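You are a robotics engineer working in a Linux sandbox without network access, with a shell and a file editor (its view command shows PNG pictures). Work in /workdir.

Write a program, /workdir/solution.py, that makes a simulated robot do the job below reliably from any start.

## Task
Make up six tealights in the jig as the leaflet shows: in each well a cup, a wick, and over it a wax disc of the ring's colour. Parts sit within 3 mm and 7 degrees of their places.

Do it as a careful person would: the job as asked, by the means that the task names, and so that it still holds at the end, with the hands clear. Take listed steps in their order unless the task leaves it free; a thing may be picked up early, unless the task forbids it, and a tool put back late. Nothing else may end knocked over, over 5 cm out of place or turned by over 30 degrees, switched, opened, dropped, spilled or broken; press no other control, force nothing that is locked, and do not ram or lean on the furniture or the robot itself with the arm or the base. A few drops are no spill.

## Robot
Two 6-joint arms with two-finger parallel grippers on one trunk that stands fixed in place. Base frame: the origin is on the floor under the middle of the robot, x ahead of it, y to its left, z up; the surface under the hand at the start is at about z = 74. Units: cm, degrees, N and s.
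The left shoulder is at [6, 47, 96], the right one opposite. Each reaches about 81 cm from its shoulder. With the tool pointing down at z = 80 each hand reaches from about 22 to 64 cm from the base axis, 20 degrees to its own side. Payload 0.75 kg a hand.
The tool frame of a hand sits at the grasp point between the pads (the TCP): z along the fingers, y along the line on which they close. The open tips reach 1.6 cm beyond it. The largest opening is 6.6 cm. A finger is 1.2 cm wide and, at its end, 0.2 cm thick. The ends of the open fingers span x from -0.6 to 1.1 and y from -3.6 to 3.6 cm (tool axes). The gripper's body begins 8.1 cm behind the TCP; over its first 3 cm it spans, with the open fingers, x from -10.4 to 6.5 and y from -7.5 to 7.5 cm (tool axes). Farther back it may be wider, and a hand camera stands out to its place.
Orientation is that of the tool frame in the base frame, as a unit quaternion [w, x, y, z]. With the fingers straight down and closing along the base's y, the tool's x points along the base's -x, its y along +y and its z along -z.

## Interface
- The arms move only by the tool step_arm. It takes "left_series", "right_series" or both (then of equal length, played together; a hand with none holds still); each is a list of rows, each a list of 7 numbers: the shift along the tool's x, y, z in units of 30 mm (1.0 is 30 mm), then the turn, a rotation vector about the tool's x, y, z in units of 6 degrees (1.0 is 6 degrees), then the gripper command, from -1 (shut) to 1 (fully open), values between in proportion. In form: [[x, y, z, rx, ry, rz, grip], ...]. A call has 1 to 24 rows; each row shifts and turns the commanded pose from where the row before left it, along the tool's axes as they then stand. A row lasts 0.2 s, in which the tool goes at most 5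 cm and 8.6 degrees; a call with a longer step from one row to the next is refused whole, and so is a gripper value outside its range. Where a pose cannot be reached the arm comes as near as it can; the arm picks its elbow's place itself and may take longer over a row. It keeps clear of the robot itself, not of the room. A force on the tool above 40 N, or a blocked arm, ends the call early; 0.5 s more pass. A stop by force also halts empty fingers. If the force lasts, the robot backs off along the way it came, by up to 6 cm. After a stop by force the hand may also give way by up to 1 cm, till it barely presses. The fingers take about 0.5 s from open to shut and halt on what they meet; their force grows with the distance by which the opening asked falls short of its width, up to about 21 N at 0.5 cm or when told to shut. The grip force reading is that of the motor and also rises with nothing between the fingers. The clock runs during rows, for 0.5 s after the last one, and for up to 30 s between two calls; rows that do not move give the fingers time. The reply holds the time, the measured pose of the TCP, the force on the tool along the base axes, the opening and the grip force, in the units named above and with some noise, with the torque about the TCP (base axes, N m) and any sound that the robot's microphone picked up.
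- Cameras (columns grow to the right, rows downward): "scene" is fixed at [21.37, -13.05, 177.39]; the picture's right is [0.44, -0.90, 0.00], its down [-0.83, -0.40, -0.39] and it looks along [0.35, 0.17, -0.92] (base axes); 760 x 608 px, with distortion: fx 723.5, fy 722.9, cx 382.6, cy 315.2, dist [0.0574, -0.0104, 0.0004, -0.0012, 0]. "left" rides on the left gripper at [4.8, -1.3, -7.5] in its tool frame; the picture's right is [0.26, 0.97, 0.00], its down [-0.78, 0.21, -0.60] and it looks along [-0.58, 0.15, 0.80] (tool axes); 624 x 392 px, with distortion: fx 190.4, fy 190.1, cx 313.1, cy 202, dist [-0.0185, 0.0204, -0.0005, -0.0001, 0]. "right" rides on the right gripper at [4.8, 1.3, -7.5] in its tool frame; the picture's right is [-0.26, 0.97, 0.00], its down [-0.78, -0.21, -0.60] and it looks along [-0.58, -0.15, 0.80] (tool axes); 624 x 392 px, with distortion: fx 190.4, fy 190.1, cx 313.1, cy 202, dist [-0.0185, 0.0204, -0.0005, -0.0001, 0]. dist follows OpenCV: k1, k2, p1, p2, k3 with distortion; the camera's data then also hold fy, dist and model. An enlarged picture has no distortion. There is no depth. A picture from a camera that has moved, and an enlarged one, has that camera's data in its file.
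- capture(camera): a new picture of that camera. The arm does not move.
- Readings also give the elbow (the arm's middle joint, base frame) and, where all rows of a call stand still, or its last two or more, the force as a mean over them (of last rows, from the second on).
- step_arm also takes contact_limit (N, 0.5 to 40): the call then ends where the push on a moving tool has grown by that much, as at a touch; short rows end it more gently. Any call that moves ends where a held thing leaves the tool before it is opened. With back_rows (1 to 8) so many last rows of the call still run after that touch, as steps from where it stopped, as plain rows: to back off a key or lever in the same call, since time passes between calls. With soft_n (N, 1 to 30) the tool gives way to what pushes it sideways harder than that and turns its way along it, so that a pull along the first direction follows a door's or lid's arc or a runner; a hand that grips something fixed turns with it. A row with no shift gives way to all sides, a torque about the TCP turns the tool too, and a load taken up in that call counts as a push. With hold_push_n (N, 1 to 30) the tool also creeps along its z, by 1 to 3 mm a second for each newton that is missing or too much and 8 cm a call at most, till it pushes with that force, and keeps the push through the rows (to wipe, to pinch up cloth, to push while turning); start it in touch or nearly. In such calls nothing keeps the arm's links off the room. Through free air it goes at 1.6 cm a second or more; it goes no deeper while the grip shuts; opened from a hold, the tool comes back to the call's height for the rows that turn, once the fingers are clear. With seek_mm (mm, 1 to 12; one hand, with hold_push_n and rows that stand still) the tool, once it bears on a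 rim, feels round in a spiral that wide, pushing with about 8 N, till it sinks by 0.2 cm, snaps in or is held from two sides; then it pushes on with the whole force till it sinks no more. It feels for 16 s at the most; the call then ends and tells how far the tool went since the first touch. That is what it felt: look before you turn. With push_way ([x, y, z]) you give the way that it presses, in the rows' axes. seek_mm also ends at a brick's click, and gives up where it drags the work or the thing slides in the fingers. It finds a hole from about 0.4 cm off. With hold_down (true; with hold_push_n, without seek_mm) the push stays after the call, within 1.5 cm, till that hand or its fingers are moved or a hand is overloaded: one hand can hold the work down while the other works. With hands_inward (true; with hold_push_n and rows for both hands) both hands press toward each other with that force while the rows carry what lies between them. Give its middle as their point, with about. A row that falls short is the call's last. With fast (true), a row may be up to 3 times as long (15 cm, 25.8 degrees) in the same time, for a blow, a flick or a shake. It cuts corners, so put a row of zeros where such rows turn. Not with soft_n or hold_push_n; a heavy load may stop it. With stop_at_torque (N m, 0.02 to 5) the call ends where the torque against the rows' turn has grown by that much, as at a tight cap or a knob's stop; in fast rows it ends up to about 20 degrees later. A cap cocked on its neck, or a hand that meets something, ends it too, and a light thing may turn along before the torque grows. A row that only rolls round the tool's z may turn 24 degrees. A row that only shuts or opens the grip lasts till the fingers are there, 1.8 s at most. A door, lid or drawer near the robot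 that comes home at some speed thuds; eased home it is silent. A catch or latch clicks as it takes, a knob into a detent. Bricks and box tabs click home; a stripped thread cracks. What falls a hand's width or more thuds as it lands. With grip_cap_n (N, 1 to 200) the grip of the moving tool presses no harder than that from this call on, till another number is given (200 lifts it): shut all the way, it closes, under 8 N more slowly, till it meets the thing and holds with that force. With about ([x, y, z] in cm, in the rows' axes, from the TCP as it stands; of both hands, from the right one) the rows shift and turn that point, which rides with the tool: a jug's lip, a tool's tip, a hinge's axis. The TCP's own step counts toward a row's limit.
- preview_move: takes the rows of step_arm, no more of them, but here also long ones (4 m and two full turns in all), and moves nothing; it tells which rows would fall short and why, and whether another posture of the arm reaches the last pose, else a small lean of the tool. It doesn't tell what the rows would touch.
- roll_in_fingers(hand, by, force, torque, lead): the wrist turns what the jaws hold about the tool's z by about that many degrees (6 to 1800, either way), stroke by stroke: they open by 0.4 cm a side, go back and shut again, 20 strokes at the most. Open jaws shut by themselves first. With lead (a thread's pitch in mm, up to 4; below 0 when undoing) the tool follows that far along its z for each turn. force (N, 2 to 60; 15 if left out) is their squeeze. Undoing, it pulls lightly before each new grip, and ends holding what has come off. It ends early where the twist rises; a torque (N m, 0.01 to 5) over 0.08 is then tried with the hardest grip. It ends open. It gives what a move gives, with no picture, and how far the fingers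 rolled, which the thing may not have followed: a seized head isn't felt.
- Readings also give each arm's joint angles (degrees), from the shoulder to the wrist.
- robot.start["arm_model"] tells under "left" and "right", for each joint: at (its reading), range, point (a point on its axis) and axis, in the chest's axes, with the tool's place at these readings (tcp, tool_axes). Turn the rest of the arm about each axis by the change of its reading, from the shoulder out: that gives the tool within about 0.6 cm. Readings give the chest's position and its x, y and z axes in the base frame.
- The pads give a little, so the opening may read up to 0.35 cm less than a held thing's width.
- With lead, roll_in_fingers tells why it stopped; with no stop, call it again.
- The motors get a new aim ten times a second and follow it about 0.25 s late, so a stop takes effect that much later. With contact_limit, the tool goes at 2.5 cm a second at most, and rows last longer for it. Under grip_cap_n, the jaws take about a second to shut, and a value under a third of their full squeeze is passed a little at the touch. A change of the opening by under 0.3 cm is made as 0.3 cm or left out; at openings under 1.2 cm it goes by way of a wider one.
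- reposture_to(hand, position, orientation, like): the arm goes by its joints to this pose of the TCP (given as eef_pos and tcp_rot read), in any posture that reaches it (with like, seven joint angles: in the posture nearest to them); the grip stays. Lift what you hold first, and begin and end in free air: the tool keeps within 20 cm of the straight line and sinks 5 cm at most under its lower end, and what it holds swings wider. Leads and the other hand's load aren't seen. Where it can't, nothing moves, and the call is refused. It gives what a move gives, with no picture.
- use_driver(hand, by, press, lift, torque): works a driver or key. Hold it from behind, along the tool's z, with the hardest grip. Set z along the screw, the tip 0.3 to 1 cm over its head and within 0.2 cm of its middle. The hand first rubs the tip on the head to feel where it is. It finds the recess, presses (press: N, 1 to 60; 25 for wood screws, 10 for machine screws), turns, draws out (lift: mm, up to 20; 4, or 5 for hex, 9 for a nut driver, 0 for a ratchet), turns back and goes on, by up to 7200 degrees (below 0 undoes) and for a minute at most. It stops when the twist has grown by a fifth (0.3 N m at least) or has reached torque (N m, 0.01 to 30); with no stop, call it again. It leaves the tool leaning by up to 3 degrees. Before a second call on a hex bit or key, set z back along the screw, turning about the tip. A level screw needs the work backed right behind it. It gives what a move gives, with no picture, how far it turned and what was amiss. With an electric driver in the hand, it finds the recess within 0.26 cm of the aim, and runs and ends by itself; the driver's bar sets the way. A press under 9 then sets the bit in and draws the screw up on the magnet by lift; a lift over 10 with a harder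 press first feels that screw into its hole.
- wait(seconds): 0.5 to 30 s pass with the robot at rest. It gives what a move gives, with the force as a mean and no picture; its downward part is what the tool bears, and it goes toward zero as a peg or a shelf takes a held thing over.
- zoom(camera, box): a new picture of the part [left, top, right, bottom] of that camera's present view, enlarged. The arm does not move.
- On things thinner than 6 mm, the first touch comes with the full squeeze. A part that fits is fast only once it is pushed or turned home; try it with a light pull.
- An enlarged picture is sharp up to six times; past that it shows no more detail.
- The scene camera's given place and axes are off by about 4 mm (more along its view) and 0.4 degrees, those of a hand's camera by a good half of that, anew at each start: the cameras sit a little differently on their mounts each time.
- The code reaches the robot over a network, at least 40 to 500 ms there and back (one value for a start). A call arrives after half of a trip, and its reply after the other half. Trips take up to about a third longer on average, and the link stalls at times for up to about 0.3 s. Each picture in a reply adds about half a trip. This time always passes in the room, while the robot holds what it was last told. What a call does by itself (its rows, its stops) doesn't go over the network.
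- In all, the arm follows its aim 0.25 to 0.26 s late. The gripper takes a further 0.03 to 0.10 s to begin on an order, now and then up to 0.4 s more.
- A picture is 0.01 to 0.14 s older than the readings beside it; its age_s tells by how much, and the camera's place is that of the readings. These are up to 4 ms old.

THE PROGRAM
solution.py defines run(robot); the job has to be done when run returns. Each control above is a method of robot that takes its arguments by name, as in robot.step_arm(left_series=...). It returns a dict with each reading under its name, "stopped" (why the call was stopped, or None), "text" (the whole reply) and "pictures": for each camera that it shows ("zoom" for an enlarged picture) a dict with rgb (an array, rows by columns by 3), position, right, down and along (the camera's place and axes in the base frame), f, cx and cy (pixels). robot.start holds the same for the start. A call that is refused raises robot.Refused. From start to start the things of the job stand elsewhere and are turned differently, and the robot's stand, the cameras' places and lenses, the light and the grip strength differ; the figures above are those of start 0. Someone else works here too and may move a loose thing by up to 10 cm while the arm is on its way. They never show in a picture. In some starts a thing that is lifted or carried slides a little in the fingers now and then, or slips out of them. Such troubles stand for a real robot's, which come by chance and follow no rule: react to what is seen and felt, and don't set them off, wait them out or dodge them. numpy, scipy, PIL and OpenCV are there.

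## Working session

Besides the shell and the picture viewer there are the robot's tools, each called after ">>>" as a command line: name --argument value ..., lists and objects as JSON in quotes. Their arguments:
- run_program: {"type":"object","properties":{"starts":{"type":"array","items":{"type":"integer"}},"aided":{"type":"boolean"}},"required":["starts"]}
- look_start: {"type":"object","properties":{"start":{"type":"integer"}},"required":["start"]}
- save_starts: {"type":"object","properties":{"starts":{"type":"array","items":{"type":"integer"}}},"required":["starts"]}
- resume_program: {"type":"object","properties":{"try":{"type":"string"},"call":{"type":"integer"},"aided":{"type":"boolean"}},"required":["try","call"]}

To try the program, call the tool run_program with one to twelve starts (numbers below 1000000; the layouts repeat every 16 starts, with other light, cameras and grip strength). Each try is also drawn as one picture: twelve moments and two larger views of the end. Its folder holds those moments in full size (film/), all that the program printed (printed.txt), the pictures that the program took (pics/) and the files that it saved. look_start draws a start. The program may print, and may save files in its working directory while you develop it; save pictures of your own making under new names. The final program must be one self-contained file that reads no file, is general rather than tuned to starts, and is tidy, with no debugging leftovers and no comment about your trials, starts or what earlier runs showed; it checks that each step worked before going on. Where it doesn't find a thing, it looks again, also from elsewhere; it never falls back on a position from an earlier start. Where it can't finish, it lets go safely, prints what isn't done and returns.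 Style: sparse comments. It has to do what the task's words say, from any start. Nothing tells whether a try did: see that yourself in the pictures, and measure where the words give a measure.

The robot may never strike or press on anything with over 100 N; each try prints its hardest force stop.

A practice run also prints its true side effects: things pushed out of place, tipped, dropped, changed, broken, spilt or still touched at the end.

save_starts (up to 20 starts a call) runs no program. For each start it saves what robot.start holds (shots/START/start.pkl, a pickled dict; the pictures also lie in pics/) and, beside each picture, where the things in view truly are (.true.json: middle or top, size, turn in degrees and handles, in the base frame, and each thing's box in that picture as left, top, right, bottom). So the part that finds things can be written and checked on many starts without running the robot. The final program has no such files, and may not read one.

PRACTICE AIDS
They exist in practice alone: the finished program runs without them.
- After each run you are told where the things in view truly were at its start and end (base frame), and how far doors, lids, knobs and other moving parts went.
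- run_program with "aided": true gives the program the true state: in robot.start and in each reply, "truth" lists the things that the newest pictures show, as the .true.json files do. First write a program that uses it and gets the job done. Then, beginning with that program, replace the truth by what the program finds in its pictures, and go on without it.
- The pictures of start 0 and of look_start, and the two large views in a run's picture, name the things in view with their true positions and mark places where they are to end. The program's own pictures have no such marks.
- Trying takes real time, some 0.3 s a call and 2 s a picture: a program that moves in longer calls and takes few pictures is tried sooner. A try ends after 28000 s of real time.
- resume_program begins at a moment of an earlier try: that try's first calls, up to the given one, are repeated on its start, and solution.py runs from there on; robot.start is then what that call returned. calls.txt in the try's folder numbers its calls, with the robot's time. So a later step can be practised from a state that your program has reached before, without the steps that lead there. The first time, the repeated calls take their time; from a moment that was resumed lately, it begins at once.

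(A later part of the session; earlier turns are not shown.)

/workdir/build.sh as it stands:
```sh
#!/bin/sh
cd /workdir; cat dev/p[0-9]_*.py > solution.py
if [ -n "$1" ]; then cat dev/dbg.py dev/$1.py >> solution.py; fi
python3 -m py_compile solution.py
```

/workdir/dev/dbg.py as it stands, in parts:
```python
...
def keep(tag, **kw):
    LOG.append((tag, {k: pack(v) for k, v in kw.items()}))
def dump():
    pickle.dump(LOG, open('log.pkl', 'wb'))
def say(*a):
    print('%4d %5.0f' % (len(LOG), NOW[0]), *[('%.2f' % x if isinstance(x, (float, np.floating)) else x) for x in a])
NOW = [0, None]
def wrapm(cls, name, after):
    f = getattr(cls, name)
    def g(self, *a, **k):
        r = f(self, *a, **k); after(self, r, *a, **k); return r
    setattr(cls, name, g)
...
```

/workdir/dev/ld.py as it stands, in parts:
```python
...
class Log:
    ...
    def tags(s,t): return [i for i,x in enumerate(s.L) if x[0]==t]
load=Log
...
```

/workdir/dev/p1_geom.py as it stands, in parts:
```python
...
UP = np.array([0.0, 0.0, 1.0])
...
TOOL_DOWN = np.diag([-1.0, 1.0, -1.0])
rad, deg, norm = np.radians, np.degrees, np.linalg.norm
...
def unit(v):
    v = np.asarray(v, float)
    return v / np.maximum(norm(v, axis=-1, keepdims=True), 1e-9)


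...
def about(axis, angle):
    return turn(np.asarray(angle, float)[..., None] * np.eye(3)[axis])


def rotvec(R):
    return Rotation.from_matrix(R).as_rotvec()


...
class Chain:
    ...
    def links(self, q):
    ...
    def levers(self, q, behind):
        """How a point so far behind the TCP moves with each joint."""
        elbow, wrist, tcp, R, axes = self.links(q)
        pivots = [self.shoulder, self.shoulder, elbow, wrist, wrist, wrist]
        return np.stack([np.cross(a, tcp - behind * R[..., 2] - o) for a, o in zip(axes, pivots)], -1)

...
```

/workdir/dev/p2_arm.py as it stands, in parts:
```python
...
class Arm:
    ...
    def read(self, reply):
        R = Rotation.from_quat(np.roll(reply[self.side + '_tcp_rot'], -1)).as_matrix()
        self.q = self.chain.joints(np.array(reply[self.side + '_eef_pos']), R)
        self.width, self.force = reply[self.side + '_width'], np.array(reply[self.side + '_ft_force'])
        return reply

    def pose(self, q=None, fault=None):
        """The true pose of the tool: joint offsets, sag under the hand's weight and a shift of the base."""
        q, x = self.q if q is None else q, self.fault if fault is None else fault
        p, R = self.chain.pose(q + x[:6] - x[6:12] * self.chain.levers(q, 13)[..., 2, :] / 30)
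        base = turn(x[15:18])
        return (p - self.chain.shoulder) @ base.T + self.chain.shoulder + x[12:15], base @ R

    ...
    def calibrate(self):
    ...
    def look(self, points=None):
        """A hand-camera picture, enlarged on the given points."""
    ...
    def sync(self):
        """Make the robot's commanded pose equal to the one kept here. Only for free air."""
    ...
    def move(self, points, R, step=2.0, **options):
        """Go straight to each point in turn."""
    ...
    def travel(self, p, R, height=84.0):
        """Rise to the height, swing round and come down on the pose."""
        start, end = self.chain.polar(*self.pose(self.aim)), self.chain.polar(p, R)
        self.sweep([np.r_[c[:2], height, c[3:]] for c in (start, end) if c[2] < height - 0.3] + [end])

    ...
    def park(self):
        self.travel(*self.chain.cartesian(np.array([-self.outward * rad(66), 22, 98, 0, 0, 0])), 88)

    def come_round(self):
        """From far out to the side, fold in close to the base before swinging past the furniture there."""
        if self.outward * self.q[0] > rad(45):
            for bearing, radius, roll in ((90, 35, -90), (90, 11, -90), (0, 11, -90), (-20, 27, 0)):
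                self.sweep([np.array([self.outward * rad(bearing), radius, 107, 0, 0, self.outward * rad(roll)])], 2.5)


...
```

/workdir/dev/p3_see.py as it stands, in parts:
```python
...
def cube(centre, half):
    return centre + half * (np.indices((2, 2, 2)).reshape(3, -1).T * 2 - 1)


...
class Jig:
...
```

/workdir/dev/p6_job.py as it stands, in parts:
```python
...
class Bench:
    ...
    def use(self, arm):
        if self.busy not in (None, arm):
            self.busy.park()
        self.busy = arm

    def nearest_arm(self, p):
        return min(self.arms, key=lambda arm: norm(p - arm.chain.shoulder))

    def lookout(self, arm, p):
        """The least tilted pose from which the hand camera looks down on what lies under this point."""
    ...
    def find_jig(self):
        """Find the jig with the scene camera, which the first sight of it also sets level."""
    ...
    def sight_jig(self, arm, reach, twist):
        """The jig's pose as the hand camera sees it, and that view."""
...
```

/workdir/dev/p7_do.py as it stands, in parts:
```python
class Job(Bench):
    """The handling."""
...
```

View /tmp/a.png

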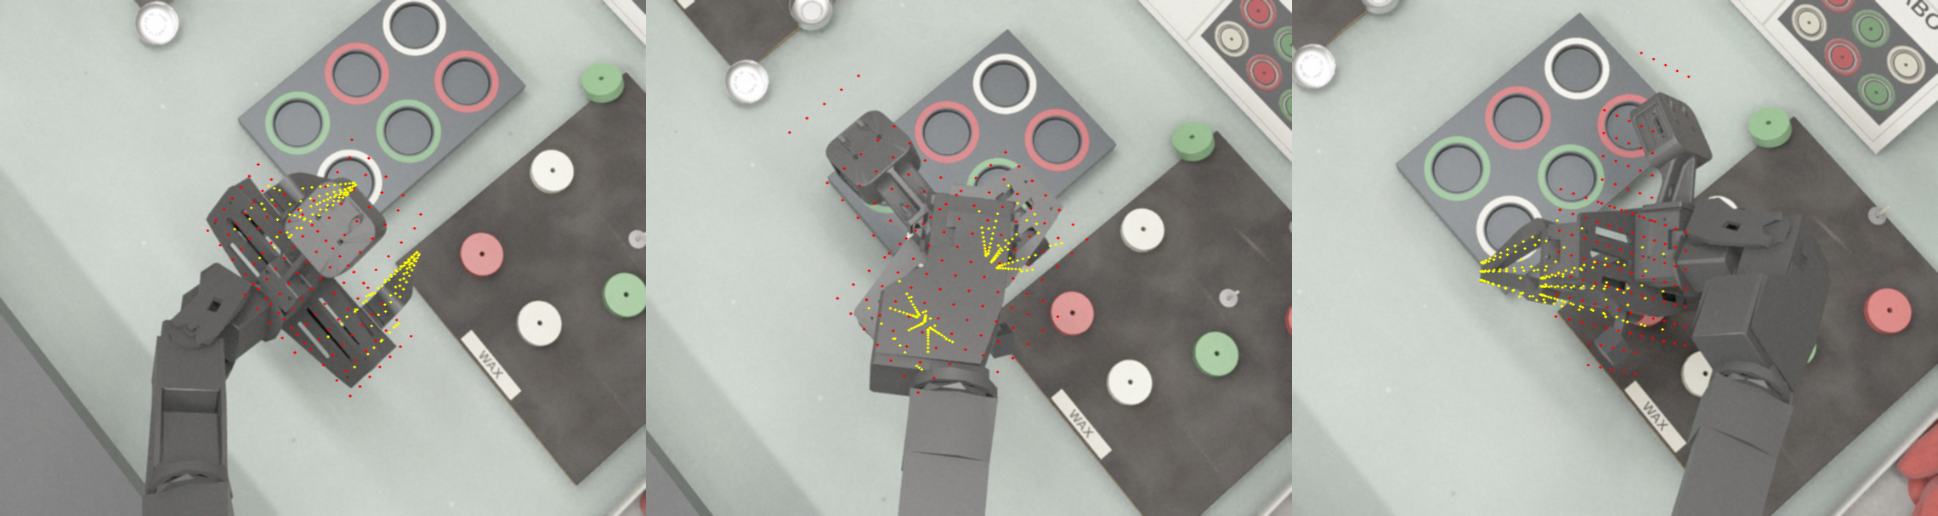

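```bash
cd /workdir && cat > dev/e12.py <<'E'
def run(robot):
  try:
    job=Job(robot)
    for a in job.arms: a.sync(); a.come_round(); a.park()
    job.find_jig(); arm=job.nearest_arm(job.jig.p); job.calibrate(arm,5)
    def tip():
        p,R=arm.pose(); return p+1.6*R[:,2]
    def refind():
        arm.opening=6.6; back=unit((arm.chain.shoulder-job.jig.p)*[1,1,0])
        arm.travel(*job.lookout(arm,job.jig.p+10*UP+3*back),82); s=job.sight_jig(arm,3,20)
        if s: say('moved',s[0]-job.jig.p,deg(rotvec(s[1]@job.jig.R.T))[2]); job.jig.p,job.jig.R=s[0],about(2,np.arctan2(s[1][1,0],s[1][0,0]))
        else: say('nosight'); job.find_jig(); job.use(arm)
    way=np.array([-1.,0,0])
    for trial,(press,roll) in enumerate(((0.2,0),(0.6,0),(0.3,-45),(0.3,45),(1.0,0))):
        w=min(job.jig.wells,key=lambda w:norm(w-arm.chain.shoulder))
        p,R=job.lookout(arm,w+2*UP); R=R@about(2,rad(roll)); arm.opening=0; off=-1.6*R[:,2]
        say('trial',press,roll,'x',R[:,0],'z',R[:,2])
        arm.travel(w+off+2*UP,R,82)
        if trial==0:
            for d in np.arange(0.2,-1.5,-0.2):
                arm.move(w+off+d*UP,R,learn=False); say('  down %.1f'%d,tip()-w,arm.force)
            arm.move(w+off+1*UP,R,learn=False)
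            say('   up',tip()-w)
        s=w+off-(0.65+press)*UP
        arm.move(s,R,0.7,learn=False); say('  in',tip()-w,arm.force)
        try:
            for d in np.arange(1.2,4.1,0.4):
                arm.move(s+d*way,R,0.5,learn=False); say('  pull %.1f'%d,tip()-w,arm.force)
                if trial==0 and abs(d-2.4)<.1: keep('x',v=job.scene.look(cube(w,3))); arm.look(cube(w,3))
        except Stopped as e: say('stopped',e)
        b=arm.pose()[0]-0.6*way; arm.move([b,b+4*UP],R,learn=False)
        refind()
    job.use(None)
  finally: dump()
E
./build.sh e12
```

```text
(no output)
```

>>> run_program --starts '[3]'

```text
start 3: the program ran to its end; ended at 183 s after 94 calls; force stops 0; side effects: none; picture: runs/017_start3/film.png
truly, at the start (base frame, cm): tealight jig middle [56.7, -4.0, 75.1], turned 180.0 degrees; tealight cup middle [45.8, 30.9, 75.6], turned -90.0 degrees; wick middle [65.8, 37.2, 74.4], turned -148.0 degrees; cream wax disc middle [58.2, -20.0, 75.5], turned 164.0 degrees; tealight cup middle [41.5, 12.0, 75.3], turned -83.0 degrees; wick middle [66.8, 10.8, 74.4], turned -146.0 degrees; red wax disc middle [49.0, -21.1, 75.5], turned -92.0 degrees; tealight cup middle [62.0, 12.4, 75.4], turned 71.0 degrees; wick middle [60.1, 34.2, 76.6], turned 172.0 degrees; green wax disc middle [55.5, -31.1, 75.5], turned -100.0 degrees; tealight cup middle [55.7, 32.2, 75.6], turned 10.0 degrees; wick middle [59.7, -28.6, 76.6], turned 174.0 degrees; red wax disc middle [63.1, -34.2, 75.5], turned -113.0 degrees; tealight cup middle [66.7, 28.0, 75.6], turned 53.0 degrees; wick middle [66.1, -39.1, 76.6], turned 109.0 degrees; green wax disc middle [66.9, -17.3, 75.3], turned 14.0 degrees
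truly, at the end (base frame, cm): tealight jig middle [52.0, -5.3, 75.1], turned 174.0 degrees; tealight cup middle [45.8, 30.9, 75.6], turned -90.0 degrees; wick middle [65.8, 37.2, 74.4], turned -148.0 degrees; cream wax disc middle [58.2, -20.0, 75.5], turned 164.0 degrees; tealight cup middle [41.5, 12.0, 75.3], turned -83.0 degrees; wick middle [66.8, 10.8, 74.4], turned -146.0 degrees; red wax disc middle [49.0, -21.1, 75.5], turned -92.0 degrees; tealight cup middle [62.0, 12.4, 75.4], turned 71.0 degrees; wick middle [60.1, 34.2, 76.6], turned 172.0 degrees; green wax disc middle [55.5, -31.1, 75.5], turned -100.0 degrees; tealight cup middle [55.7, 32.2, 75.6], turned 10.0 degrees; wick middle [59.7, -28.6, 76.6], turned 174.0 degrees; red wax disc middle [63.1, -34.2, 75.5], turned -113.0 degrees; tealight cup middle [66.7, 28.0, 75.6], turned 53.0 degrees; wick middle [66.1, -39.1, 76.6], turned 109.0 degrees; green wax disc middle [66.9, -17.3, 75.3], turned 14.0 degrees
z [ 0.08  0.07 -0.99]
  11    79   in [-0.01  0.08 -0.41] [-7.5 -7.1 13.8]
  11    81   pull 1.2 [-0.56 -0.05 -0.39] [14.4 10.7 -0.1]
  11    83   pull 1.6 [-0.97 -0.06 -0.38] [14.  10.5  1. ]
  11    85   pull 2.0 [-1.02 -0.06 -0.37] [19.  13.7 -2.1]
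  11    86   pull 2.4 [-1.25 -0.17 -0.3 ] [20.3 13.1 -3.3]
  11    88   pull 2.8 [-1.44 -0.24 -0.22] [21.6 12.2 -2.3]
  11    90   pull 3.2 [-1.71 -0.31 -0.18] [19.8 11.3 -1.2]
  11    92   pull 3.6 [-2.13 -0.36 -0.12] [20.4 11.8 -1.6]
  11    93   pull 4.0 [-2.46 -0.36 -0.11] [20.6 12.5 -1.4]
  12    98 moved [-1.21 -0.35 -0.01] -1.61
  12    98 trial 0.30 -45 x [-0.04 -1.   -0.07] z [ 0.08  0.07 -0.99]
  12   105   in [ 0.02  0.04 -0.46] [ 2.4  1.8 14.7]
  12   107   pull 1.2 [-0.79 -0.06 -0.42] [11.7  9.8 -1.7]
  12   109   pull 1.6 [-1.22 -0.01 -0.42] [12.6 10.1 -1.5]
  12   111   pull 2.0 [-1.39 -0.09 -0.4 ] [15.5 11.2 -3. ]
  12   112   pull 2.4 [-1.46 -0.08 -0.37] [19.2 13.4 -4.9]
  12   114   pull 2.8 [-1.82 -0.18 -0.25] [18.3 12.  -4.9]
  12   116   pull 3.2 [-2.18 -0.07 -0.15] [19.1 12.7 -2.9]
  12   118   pull 3.6 [-2.42 -0.16 -0.06] [18.7 12.6 -2.3]
  12   119   pull 4.0 [-3.1   0.02  0.19] [11.4  6.6  1.3]
  13   125 moved [-0.7  -0.35  0.01] 0.19
  13   125 trial 0.30 45 x [-1.    0.04 -0.07] z [ 0.08  0.07 -0.99]
  13   132   in [-0.05  0.01 -0.46] [-2.4 -3.7 10.4]
  13   134   pull 1.2 [-0.73 -0.07 -0.4 ] [12.  10.5 -1.1]
  13   136   pull 1.6 [-0.95 -0.08 -0.42] [16.1 10.9 -2.5]
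  13   137   pull 2.0 [-0.97 -0.11 -0.41] [18.2 12.9 -5. ]
  13   139   pull 2.4 [-1.27 -0.4  -0.3 ] [19.1 10.8 -4.7]
  13   141   pull 2.8 [-1.52 -0.51 -0.24] [19.2  9.4 -3.9]
  13   143   pull 3.2 [-1.72 -0.56 -0.19] [19.2  9.6 -3.1]
  13   144   pull 3.6 [-2.06 -0.58 -0.14] [20.   8.1 -2.2]
  13   146   pull 4.0 [-2.49 -0.48 -0.12] [18.3  8.8 -3.3]
  14   152 moved [-1.35 -0.19 -0.01] -2.41
  14   152 trial 1.00 0 x [-0.71 -0.69 -0.1 ] z [ 0.08  0.07 -0.99]
  14   158   in [ 0.04  0.1  -0.43] [-1.7 -2.  20.5]
  14   160   pull 1.2 [-0.37  0.08 -0.37] [11.5  7.7  1.2]
  14   162   pull 1.6 [-0.85  0.05 -0.38] [12.   8.4  2. ]
  14   163   pull 2.0 [-1.07  0.05 -0.38] [14.   8.4  1.7]
  14   165   pull 2.4 [-1.09  0.03 -0.37] [19.4 12.8 -1.6]
  14   167   pull 2.8 [-1.32 -0.15 -0.31] [19.8 12.6 -0.7]
  14   169   pull 3.2 [-1.44 -0.22 -0.28] [18.2  8.7 -1.5]
  14   170   pull 3.6 [-1.78 -0.25 -0.19] [19.   9.9 -1.3]
  14   172   pull 4.0 [-2.19 -0.29 -0.18] [21.1 10.1  0.3]
  15   177 moved [-0.98 -0.28 -0.  ] -0.58
```

```bash
cd /workdir && cat runs/017_start3/printed.txt
```

```text
   7    32 trial 0.20 0 x [-0.73 -0.65 -0.21] z [ 0.16  0.14 -0.98]
   7    37   down 0.2 [-0.15  0.08  0.15] [-1.8 -0.4  3.6]
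   7    39   down 0.0 [-0.19  0.   -0.31] [-9.5 -7.2  2.1]
   7    40   down -0.2 [-0.03 -0.02 -0.31] [-0.8 -0.6  2.6]
   7    42   down -0.4 [-0.01 -0.01 -0.32] [-1.4 -2.1  8.5]
   7    43   down -0.6 [ 0.02  0.03 -0.33] [ 3.2  2.1 10.1]
   7    45   down -0.8 [ 0.05  0.04 -0.3 ] [-0.7  0.  11. ]
   7    46   down -1.0 [ 0.14  0.11 -0.3 ] [ 1.4  0.8 12.8]
   7    48   down -1.2 [ 0.15  0.13 -0.3 ] [-7.  -7.9 11.8]
   7    50   down -1.4 [ 0.2   0.16 -0.3 ] [-13.  -11.   12.2]
   7    51    up [ 0.07 -0.04  1.02]
   7    53   in [ 0.02  0.14 -0.32] [-2.5 -1.2 10.4]
   7    56   pull 1.2 [-0.67  0.03 -0.29] [12.3  9.5 -2.7]
   7    57   pull 1.6 [-0.97  0.02 -0.3 ] [15.8 10.7 -3. ]
   7    59   pull 2.0 [-1.07 -0.1  -0.2 ] [19.4 12.6 -5.1]
   7    61   pull 2.4 [-1.34 -0.3  -0.03] [19.4 10.3 -3.9]
  10    64   pull 2.8 [-1.48 -0.33  0.06] [19.8 11.1 -3.2]
  10    65   pull 3.2 [-2.12 -0.01  0.32] [10.2  4.2 -0.4]
  10    67   pull 3.6 [-2.73  0.06  0.31] [11.   7.   1.3]
  10    69   pull 4.0 [-3.16  0.05  0.31] [11.8  7.6  0.7]
  11    74 moved [-0.45 -0.11  0.01] -0.64
  11    74 trial 0.60 0 x [-0.74 -0.67 -0.1 ] z [ 0.08  0.07 -0.99]
  11    79   in [-0.01  0.08 -0.41] [-7.5 -7.1 13.8]
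  11    81   pull 1.2 [-0.56 -0.05 -0.39] [14.4 10.7 -0.1]
  11    83   pull 1.6 [-0.97 -0.06 -0.38] [14.  10.5  1. ]
  11    85   pull 2.0 [-1.02 -0.06 -0.37] [19.  13.7 -2.1]
  11    86   pull 2.4 [-1.25 -0.17 -0.3 ] [20.3 13.1 -3.3]
  11    88   pull 2.8 [-1.44 -0.24 -0.22] [21.6 12.2 -2.3]
  11    90   pull 3.2 [-1.71 -0.31 -0.18] [19.8 11.3 -1.2]
  11    92   pull 3.6 [-2.13 -0.36 -0.12] [20.4 11.8 -1.6]
  11    93   pull 4.0 [-2.46 -0.36 -0.11] [20.6 12.5 -1.4]
  12    98 moved [-1.21 -0.35 -0.01] -1.61
  12    98 trial 0.30 -45 x [-0.04 -1.   -0.07] z [ 0.08  0.07 -0.99]
  12   105   in [ 0.02  0.04 -0.46] [ 2.4  1.8 14.7]
  12   107   pull 1.2 [-0.79 -0.06 -0.42] [11.7  9.8 -1.7]
  12   109   pull 1.6 [-1.22 -0.01 -0.42] [12.6 10.1 -1.5]
  12   111   pull 2.0 [-1.39 -0.09 -0.4 ] [15.5 11.2 -3. ]
  12   112   pull 2.4 [-1.46 -0.08 -0.37] [19.2 13.4 -4.9]
  12   114   pull 2.8 [-1.82 -0.18 -0.25] [18.3 12.  -4.9]
  12   116   pull 3.2 [-2.18 -0.07 -0.15] [19.1 12.7 -2.9]
  12   118   pull 3.6 [-2.42 -0.16 -0.06] [18.7 12.6 -2.3]
  12   119   pull 4.0 [-3.1   0.02  0.19] [11.4  6.6  1.3]
  13   125 moved [-0.7  -0.35  0.01] 0.19
  13   125 trial 0.30 45 x [-1.    0.04 -0.07] z [ 0.08  0.07 -0.99]
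  13   132   in [-0.05  0.01 -0.46] [-2.4 -3.7 10.4]
  13   134   pull 1.2 [-0.73 -0.07 -0.4 ] [12.  10.5 -1.1]
  13   136   pull 1.6 [-0.95 -0.08 -0.42] [16.1 10.9 -2.5]
  13   137   pull 2.0 [-0.97 -0.11 -0.41] [18.2 12.9 -5. ]
  13   139   pull 2.4 [-1.27 -0.4  -0.3 ] [19.1 10.8 -4.7]
  13   141   pull 2.8 [-1.52 -0.51 -0.24] [19.2  9.4 -3.9]
  13   143   pull 3.2 [-1.72 -0.56 -0.19] [19.2  9.6 -3.1]
  13   144   pull 3.6 [-2.06 -0.58 -0.14] [20.   8.1 -2.2]
  13   146   pull 4.0 [-2.49 -0.48 -0.12] [18.3  8.8 -3.3]
  14   152 moved [-1.35 -0.19 -0.01] -2.41
  14   152 trial 1.00 0 x [-0.71 -0.69 -0.1 ] z [ 0.08  0.07 -0.99]
  14   158   in [ 0.04  0.1  -0.43] [-1.7 -2.  20.5]
  14   160   pull 1.2 [-0.37  0.08 -0.37] [11.5  7.7  1.2]
  14   162   pull 1.6 [-0.85  0.05 -0.38] [12.   8.4  2. ]
  14   163   pull 2.0 [-1.07  0.05 -0.38] [14.   8.4  1.7]
  14   165   pull 2.4 [-1.09  0.03 -0.37] [19.4 12.8 -1.6]
  14   167   pull 2.8 [-1.32 -0.15 -0.31] [19.8 12.6 -0.7]
  14   169   pull 3.2 [-1.44 -0.22 -0.28] [18.2  8.7 -1.5]
  14   170   pull 3.6 [-1.78 -0.25 -0.19] [19.   9.9 -1.3]
  14   172   pull 4.0 [-2.19 -0.29 -0.18] [21.1 10.1  0.3]
  15   177 moved [-0.98 -0.28 -0.  ] -0.58
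```

```bash
cd /workdir && cat > dev/e12.py <<'E'
def run(robot):
  try:
    job=Job(robot)
    for a in job.arms: a.sync(); a.come_round(); a.park()
    job.find_jig(); arm=job.nearest_arm(job.jig.p); job.calibrate(arm,8)
    wrapm(Arm,'send',lambda s,r,*a,**k: keep('send',q=s.q,c=s.command,F=s.force,T=np.array(NOW[1][s.side+'_torque']),J=s.chain.levers(s.q,0),A=np.array(s.chain.links(s.q)[4])))
    def tip():
        p,R=arm.pose(); return p+1.6*R[:,2]
    def refind():
        arm.opening=6.6; back=unit((arm.chain.shoulder-job.jig.p)*[1,1,0])
        arm.travel(*job.lookout(arm,job.jig.p+10*UP+3*back),82); s=job.sight_jig(arm,5,20)
        if s: say('moved',s[0]-job.jig.p,deg(rotvec(s[1]@job.jig.R.T))[2]); job.jig.p,job.jig.R=s[0],about(2,np.arctan2(s[1][1,0],s[1][0,0]))
        else: say('nosight'); job.find_jig(); job.use(arm)
    way=np.array([-1.,0,0])
    for trial,press in enumerate((1.7,2.4,None,2.0)):
        w=sorted(job.jig.wells,key=lambda w:w[0]+0.01*w[1]*(-1)**trial*20)[0]
        p,R=job.lookout(arm,w+2*UP); arm.opening=0; off=-1.6*R[:,2]
        say('trial',press,w,'z',R[:,2])
        arm.travel(w+off+2*UP,R,82)
        s=w+off-0.6*UP
        arm.move(s,R,0.7,learn=False); say('  in',tip()-w,arm.force)
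        try:
            if press is None:
                arm.move(s+6*way,R,0.4,learn=False,hold_push_n=5); say('  held',tip()-w,arm.force,NOW[1]['text'][:200])
            else:
              for d in (1.0,2.0,3.0,4.5,6.0,7.5):
                arm.move(s+d*way-press*UP*np.clip((d-0.8)/1.6,0,1),R,0.5,learn=False); say('  pull %.1f'%d,tip()-w,arm.force,arm.pose()[1][:,2])
        except Stopped as e: say('stopped',e)
        b=arm.pose()[0]-0.6*way; arm.move([b,b+4*UP],R,learn=False); arm.sync()
        job.jig.p=job.jig.p+3*way; refind()
    job.find_jig(); job.calibrate(arm,10)
    for spot,opening in (([3.3,0,0],0),([-3.3,0,0],3.0),(Jig.WELLS[0],0)):
        w=job.jig.p+job.jig.R@spot; R=about(2,job.jig.yaw)@TOOL_DOWN; arm.opening=opening; floor=0 if spot[1]==0 else -0.6
        arm.travel(w+(2.2+floor)*UP,R,82); out=[]
        for d in np.arange(0.45,-0.8,-0.15):
            arm.move(w+(1.6+floor+d)*UP,R,learn=False); p,RR=arm.pose(); out.append(tip()[2]-w[2]-0.6*abs(RR[2,0])-opening/2*abs(RR[2,1]))
        say('touch',np.array(out)); arm.move(w+4*UP,R,learn=False)
    job.use(None)
  finally: dump()
E
./build.sh e12
```

```text
(no output)
```

>>> run_program --starts '[3]'

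```text
start 3: the program ran to its end; ended at 258 s after 125 calls; force stops 0; side effects: none; picture: runs/018_start3/film.png
truly, at the start (base frame, cm): tealight jig middle [56.7, -4.0, 75.1], turned 180.0 degrees; tealight cup middle [45.8, 30.9, 75.6], turned -90.0 degrees; wick middle [65.8, 37.2, 74.4], turned -148.0 degrees; cream wax disc middle [58.2, -20.0, 75.5], turned 164.0 degrees; tealight cup middle [41.5, 12.0, 75.3], turned -83.0 degrees; wick middle [66.8, 10.8, 74.4], turned -146.0 degrees; red wax disc middle [49.0, -21.1, 75.5], turned -92.0 degrees; tealight cup middle [62.0, 12.4, 75.4], turned 71.0 degrees; wick middle [60.1, 34.2, 76.6], turned 172.0 degrees; green wax disc middle [55.5, -31.1, 75.5], turned -100.0 degrees; tealight cup middle [55.7, 32.2, 75.6], turned 10.0 degrees; wick middle [59.7, -28.6, 76.6], turned 174.0 degrees; red wax disc middle [63.1, -34.2, 75.5], turned -113.0 degrees; tealight cup middle [66.7, 28.0, 75.6], turned 53.0 degrees; wick middle [66.1, -39.1, 76.6], turned 109.0 degrees; green wax disc middle [66.9, -17.3, 75.3], turned 14.0 degrees
truly, at the end (base frame, cm): tealight jig middle [45.3, -4.5, 75.1], turned -179.0 degrees; tealight cup middle [45.8, 30.9, 75.6], turned -90.0 degrees; wick middle [65.8, 37.2, 74.4], turned -148.0 degrees; cream wax disc middle [58.2, -20.0, 75.5], turned 164.0 degrees; tealight cup middle [41.5, 12.0, 75.3], turned -83.0 degrees; wick middle [66.8, 10.8, 74.4], turned -146.0 degrees; red wax disc middle [49.0, -21.1, 75.5], turned -92.0 degrees; tealight cup middle [62.0, 12.4, 75.4], turned 71.0 degrees; wick middle [60.1, 34.2, 76.6], turned 172.0 degrees; green wax disc middle [55.5, -31.1, 75.5], turned -100.0 degrees; tealight cup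 middle [55.7, 32.2, 75.6], turned 10.0 degrees; wick middle [59.7, -28.6, 76.6], turned 174.0 degrees; red wax disc middle [63.1, -34.2, 75.5], turned -113.0 degrees; tealight cup middle [66.7, 28.0, 75.6], turned 53.0 degrees; wick middle [66.1, -39.1, 76.6], turned 109.0 degrees; green wax disc middle [66.9, -17.3, 75.3], turned 14.0 degrees
1.70 [50.2 -7.5 76.2] z [ 0.16  0.14 -0.98]
  12    55   in [ 0.01  0.03 -0.35] [-4.  -3.3  7.2]
  13    57   pull 1.0 [-0.56 -0.03 -0.31] [12.8  8.9 -1.1] [ 0.17  0.14 -0.98]
  14    59   pull 2.0 [-0.86  0.01 -0.29] [13.1  6.5  3.2] [ 0.18  0.15 -0.97]
  15    61   pull 3.0 [-0.98  0.02 -0.26] [20.8 12.1  0.2] [ 0.2   0.17 -0.97]
  16    63   pull 4.5 [-2.36 -0.13 -0.15] [21.6 11.1  1.8] [ 0.21  0.17 -0.96]
  17    65   pull 6.0 [-3.63 -0.24 -0.1 ] [20.9  8.6  4.4] [ 0.21  0.17 -0.96]
  18    67   pull 7.5 [-5.14 -0.16 -0.1 ] [20.5  8.2  3.1] [ 0.21  0.17 -0.96]
  21    73 moved [-0.71 -0.68 -0.01] -4.91
  21    73 trial 2.40 [46.89 -1.04 76.19] z [ 0.14  0.16 -0.98]
  23    78   in [-0.06  0.   -0.34] [-2.8 -2.4  7.6]
  24    80   pull 1.0 [-0.6  -0.01 -0.32] [12.5 12.7 -1.8] [ 0.15  0.16 -0.98]
  25    83   pull 2.0 [-0.6   0.02 -0.35] [ 4.7  0.1 21.6] [ 0.17  0.17 -0.97]
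  26    85   pull 3.0 [-1.06  0.14 -0.28] [13.9  7.4  8.1] [ 0.19  0.19 -0.96]
  27    87   pull 4.5 [-1.76 -0.17 -0.22] [11.8  0.5  6.7] [ 0.2   0.19 -0.96]
  28    89   pull 6.0 [-2.78 -0.3  -0.19] [22.9  9.6  5.2] [ 0.2   0.19 -0.96]
  29    91   pull 7.5 [-4.21 -0.39 -0.12] [22.   7.4  6.9] [ 0.2   0.19 -0.96]
  32    97 moved [0.24 0.17 0.01] 4.91
  32    97 trial None [43.72 -8.02 76.21] z [-0. -0. -1.]
  34   102   in [-0.02 -0.05 -0.54] [1. 0. 7.]
  35   108   held [-3.12  0.22 -0.35] [23.5  9.3  7.7] t: 107.7
left_eef_pos: [14.84, 27.0, 98.17]
left_tcp_rot: [0.004, 0.545, 0.838, -0.003]
left_ft_force: [0.3, -0.3, -0.7]
left_torque: [-0.01, 0.0, -0.01]
left_width: 6.6
left_grasp_force: 0.1
left_joi
  38   114 moved [ 1.11 -0.3  -0.02] -2.42
  38   114 trial 2.00 [42.07 -1.44 76.19] z [ 0.06  0.08 -0.99]
  40   119   in [-0.12  0.03 -0.43] [-0.1  2.4 10.4]
  41   121   pull 1.0 [-0.66 -0.09 -0.41] [10.8 12.  -2.1] [ 0.07  0.09 -0.99]
  42   124   pull 2.0 [-0.69 -0.05 -0.43] [ 3.6 -1.8 18.6] [ 0.09  0.1  -0.99]
  43   126   pull 3.0 [-1.07  0.07 -0.38] [15.9 10.1  5.6] [ 0.1   0.11 -0.99]
  44   128   pull 4.5 [-1.79 -0.19 -0.34] [21.3 10.7  2.9] [ 0.12  0.11 -0.99]
  45   130   pull 6.0 [-2.9  -0.36 -0.3 ] [20.8  7.6  4.5] [ 0.12  0.12 -0.99]
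  46   132   pull 7.5 [-4.39 -0.3  -0.27] [20.8  6.2  6.4] [ 0.12  0.12 -0.99]
  49   138 moved [-0.02  0.29  0.  ] 4.35
  82   214 touch [ 0.22 -0.04 -0.02 -0.03 -0.02 -0.06 -0.05 -0.05 -0.05]
  93   233 touch [ 0.32  0.28 -0.02 -0.03 -0.03 -0.03 -0.03 -0.04 -0.04]
 104   252 touch [-0.27 -0.36 -0.51 -0.62 -0.62 -0.63 -0.63 -0.63 -0.65]
```

```bash
cd /workdir && head -12 runs/018_start3/printed.txt; cat > /tmp/k.py <<'E'
exec(open('/workdir/dev/ld.py').read())
L=load('018_start3'); D=[L[i] for i in L.tags('send')]
tau=np.array([d['J'].T@d['F']/100+d['A']@d['T'] for d in D]); e=np.array([d['c']-d['q'] for d in D])
for j in range(6):
    A=np.c_[e[:,j],np.ones(len(e))]; x=np.linalg.lstsq(A,tau[:,j],rcond=None)[0]; print(j,x,'rms',np.std(tau[:,j]-A@x),'range deg',deg(e[:,j].min()),deg(e[:,j].max()))
E
python3 /tmp/k.py
```

```text
  10    45 trial 1.70 [50.2 -7.5 76.2] z [ 0.16  0.14 -0.98]
  12    55   in [ 0.01  0.03 -0.35] [-4.  -3.3  7.2]
  13    57   pull 1.0 [-0.56 -0.03 -0.31] [12.8  8.9 -1.1] [ 0.17  0.14 -0.98]
  14    59   pull 2.0 [-0.86  0.01 -0.29] [13.1  6.5  3.2] [ 0.18  0.15 -0.97]
  15    61   pull 3.0 [-0.98  0.02 -0.26] [20.8 12.1  0.2] [ 0.2   0.17 -0.97]
  16    63   pull 4.5 [-2.36 -0.13 -0.15] [21.6 11.1  1.8] [ 0.21  0.17 -0.96]
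  17    65   pull 6.0 [-3.63 -0.24 -0.1 ] [20.9  8.6  4.4] [ 0.21  0.17 -0.96]
  18    67   pull 7.5 [-5.14 -0.16 -0.1 ] [20.5  8.2  3.1] [ 0.21  0.17 -0.96]
  21    73 moved [-0.71 -0.68 -0.01] -4.91
  21    73 trial 2.40 [46.89 -1.04 76.19] z [ 0.14  0.16 -0.98]
  23    78   in [-0.06  0.   -0.34] [-2.8 -2.4  7.6]
  24    80   pull 1.0 [-0.6  -0.01 -0.32] [12.5 12.7 -1.8] [ 0.15  0.16 -0.98]
0 [-148.15   -0.07] rms 0.43471439592523 range deg -0.30620000411868425 2.6687620866078294
1 [-86.18   4.1 ] rms 2.993764323287143 range deg -1.084640772814555 5.128899107041901
2 [-260.73    2.45] rms 2.4377398841972586 range deg -1.2831822623675395 1.412362886673052
3 [-2.54 -0.23] rms 0.5596620357250925 range deg -0.37006066719928865 16.43283132295564
4 [-65.9   -0.54] rms 2.017773307636015 range deg -1.0599588229433627 3.804150494323478
5 [-0.12 -0.01] rms 0.03675207609231548 range deg -16.626096429637457 0.8404369459427522
```

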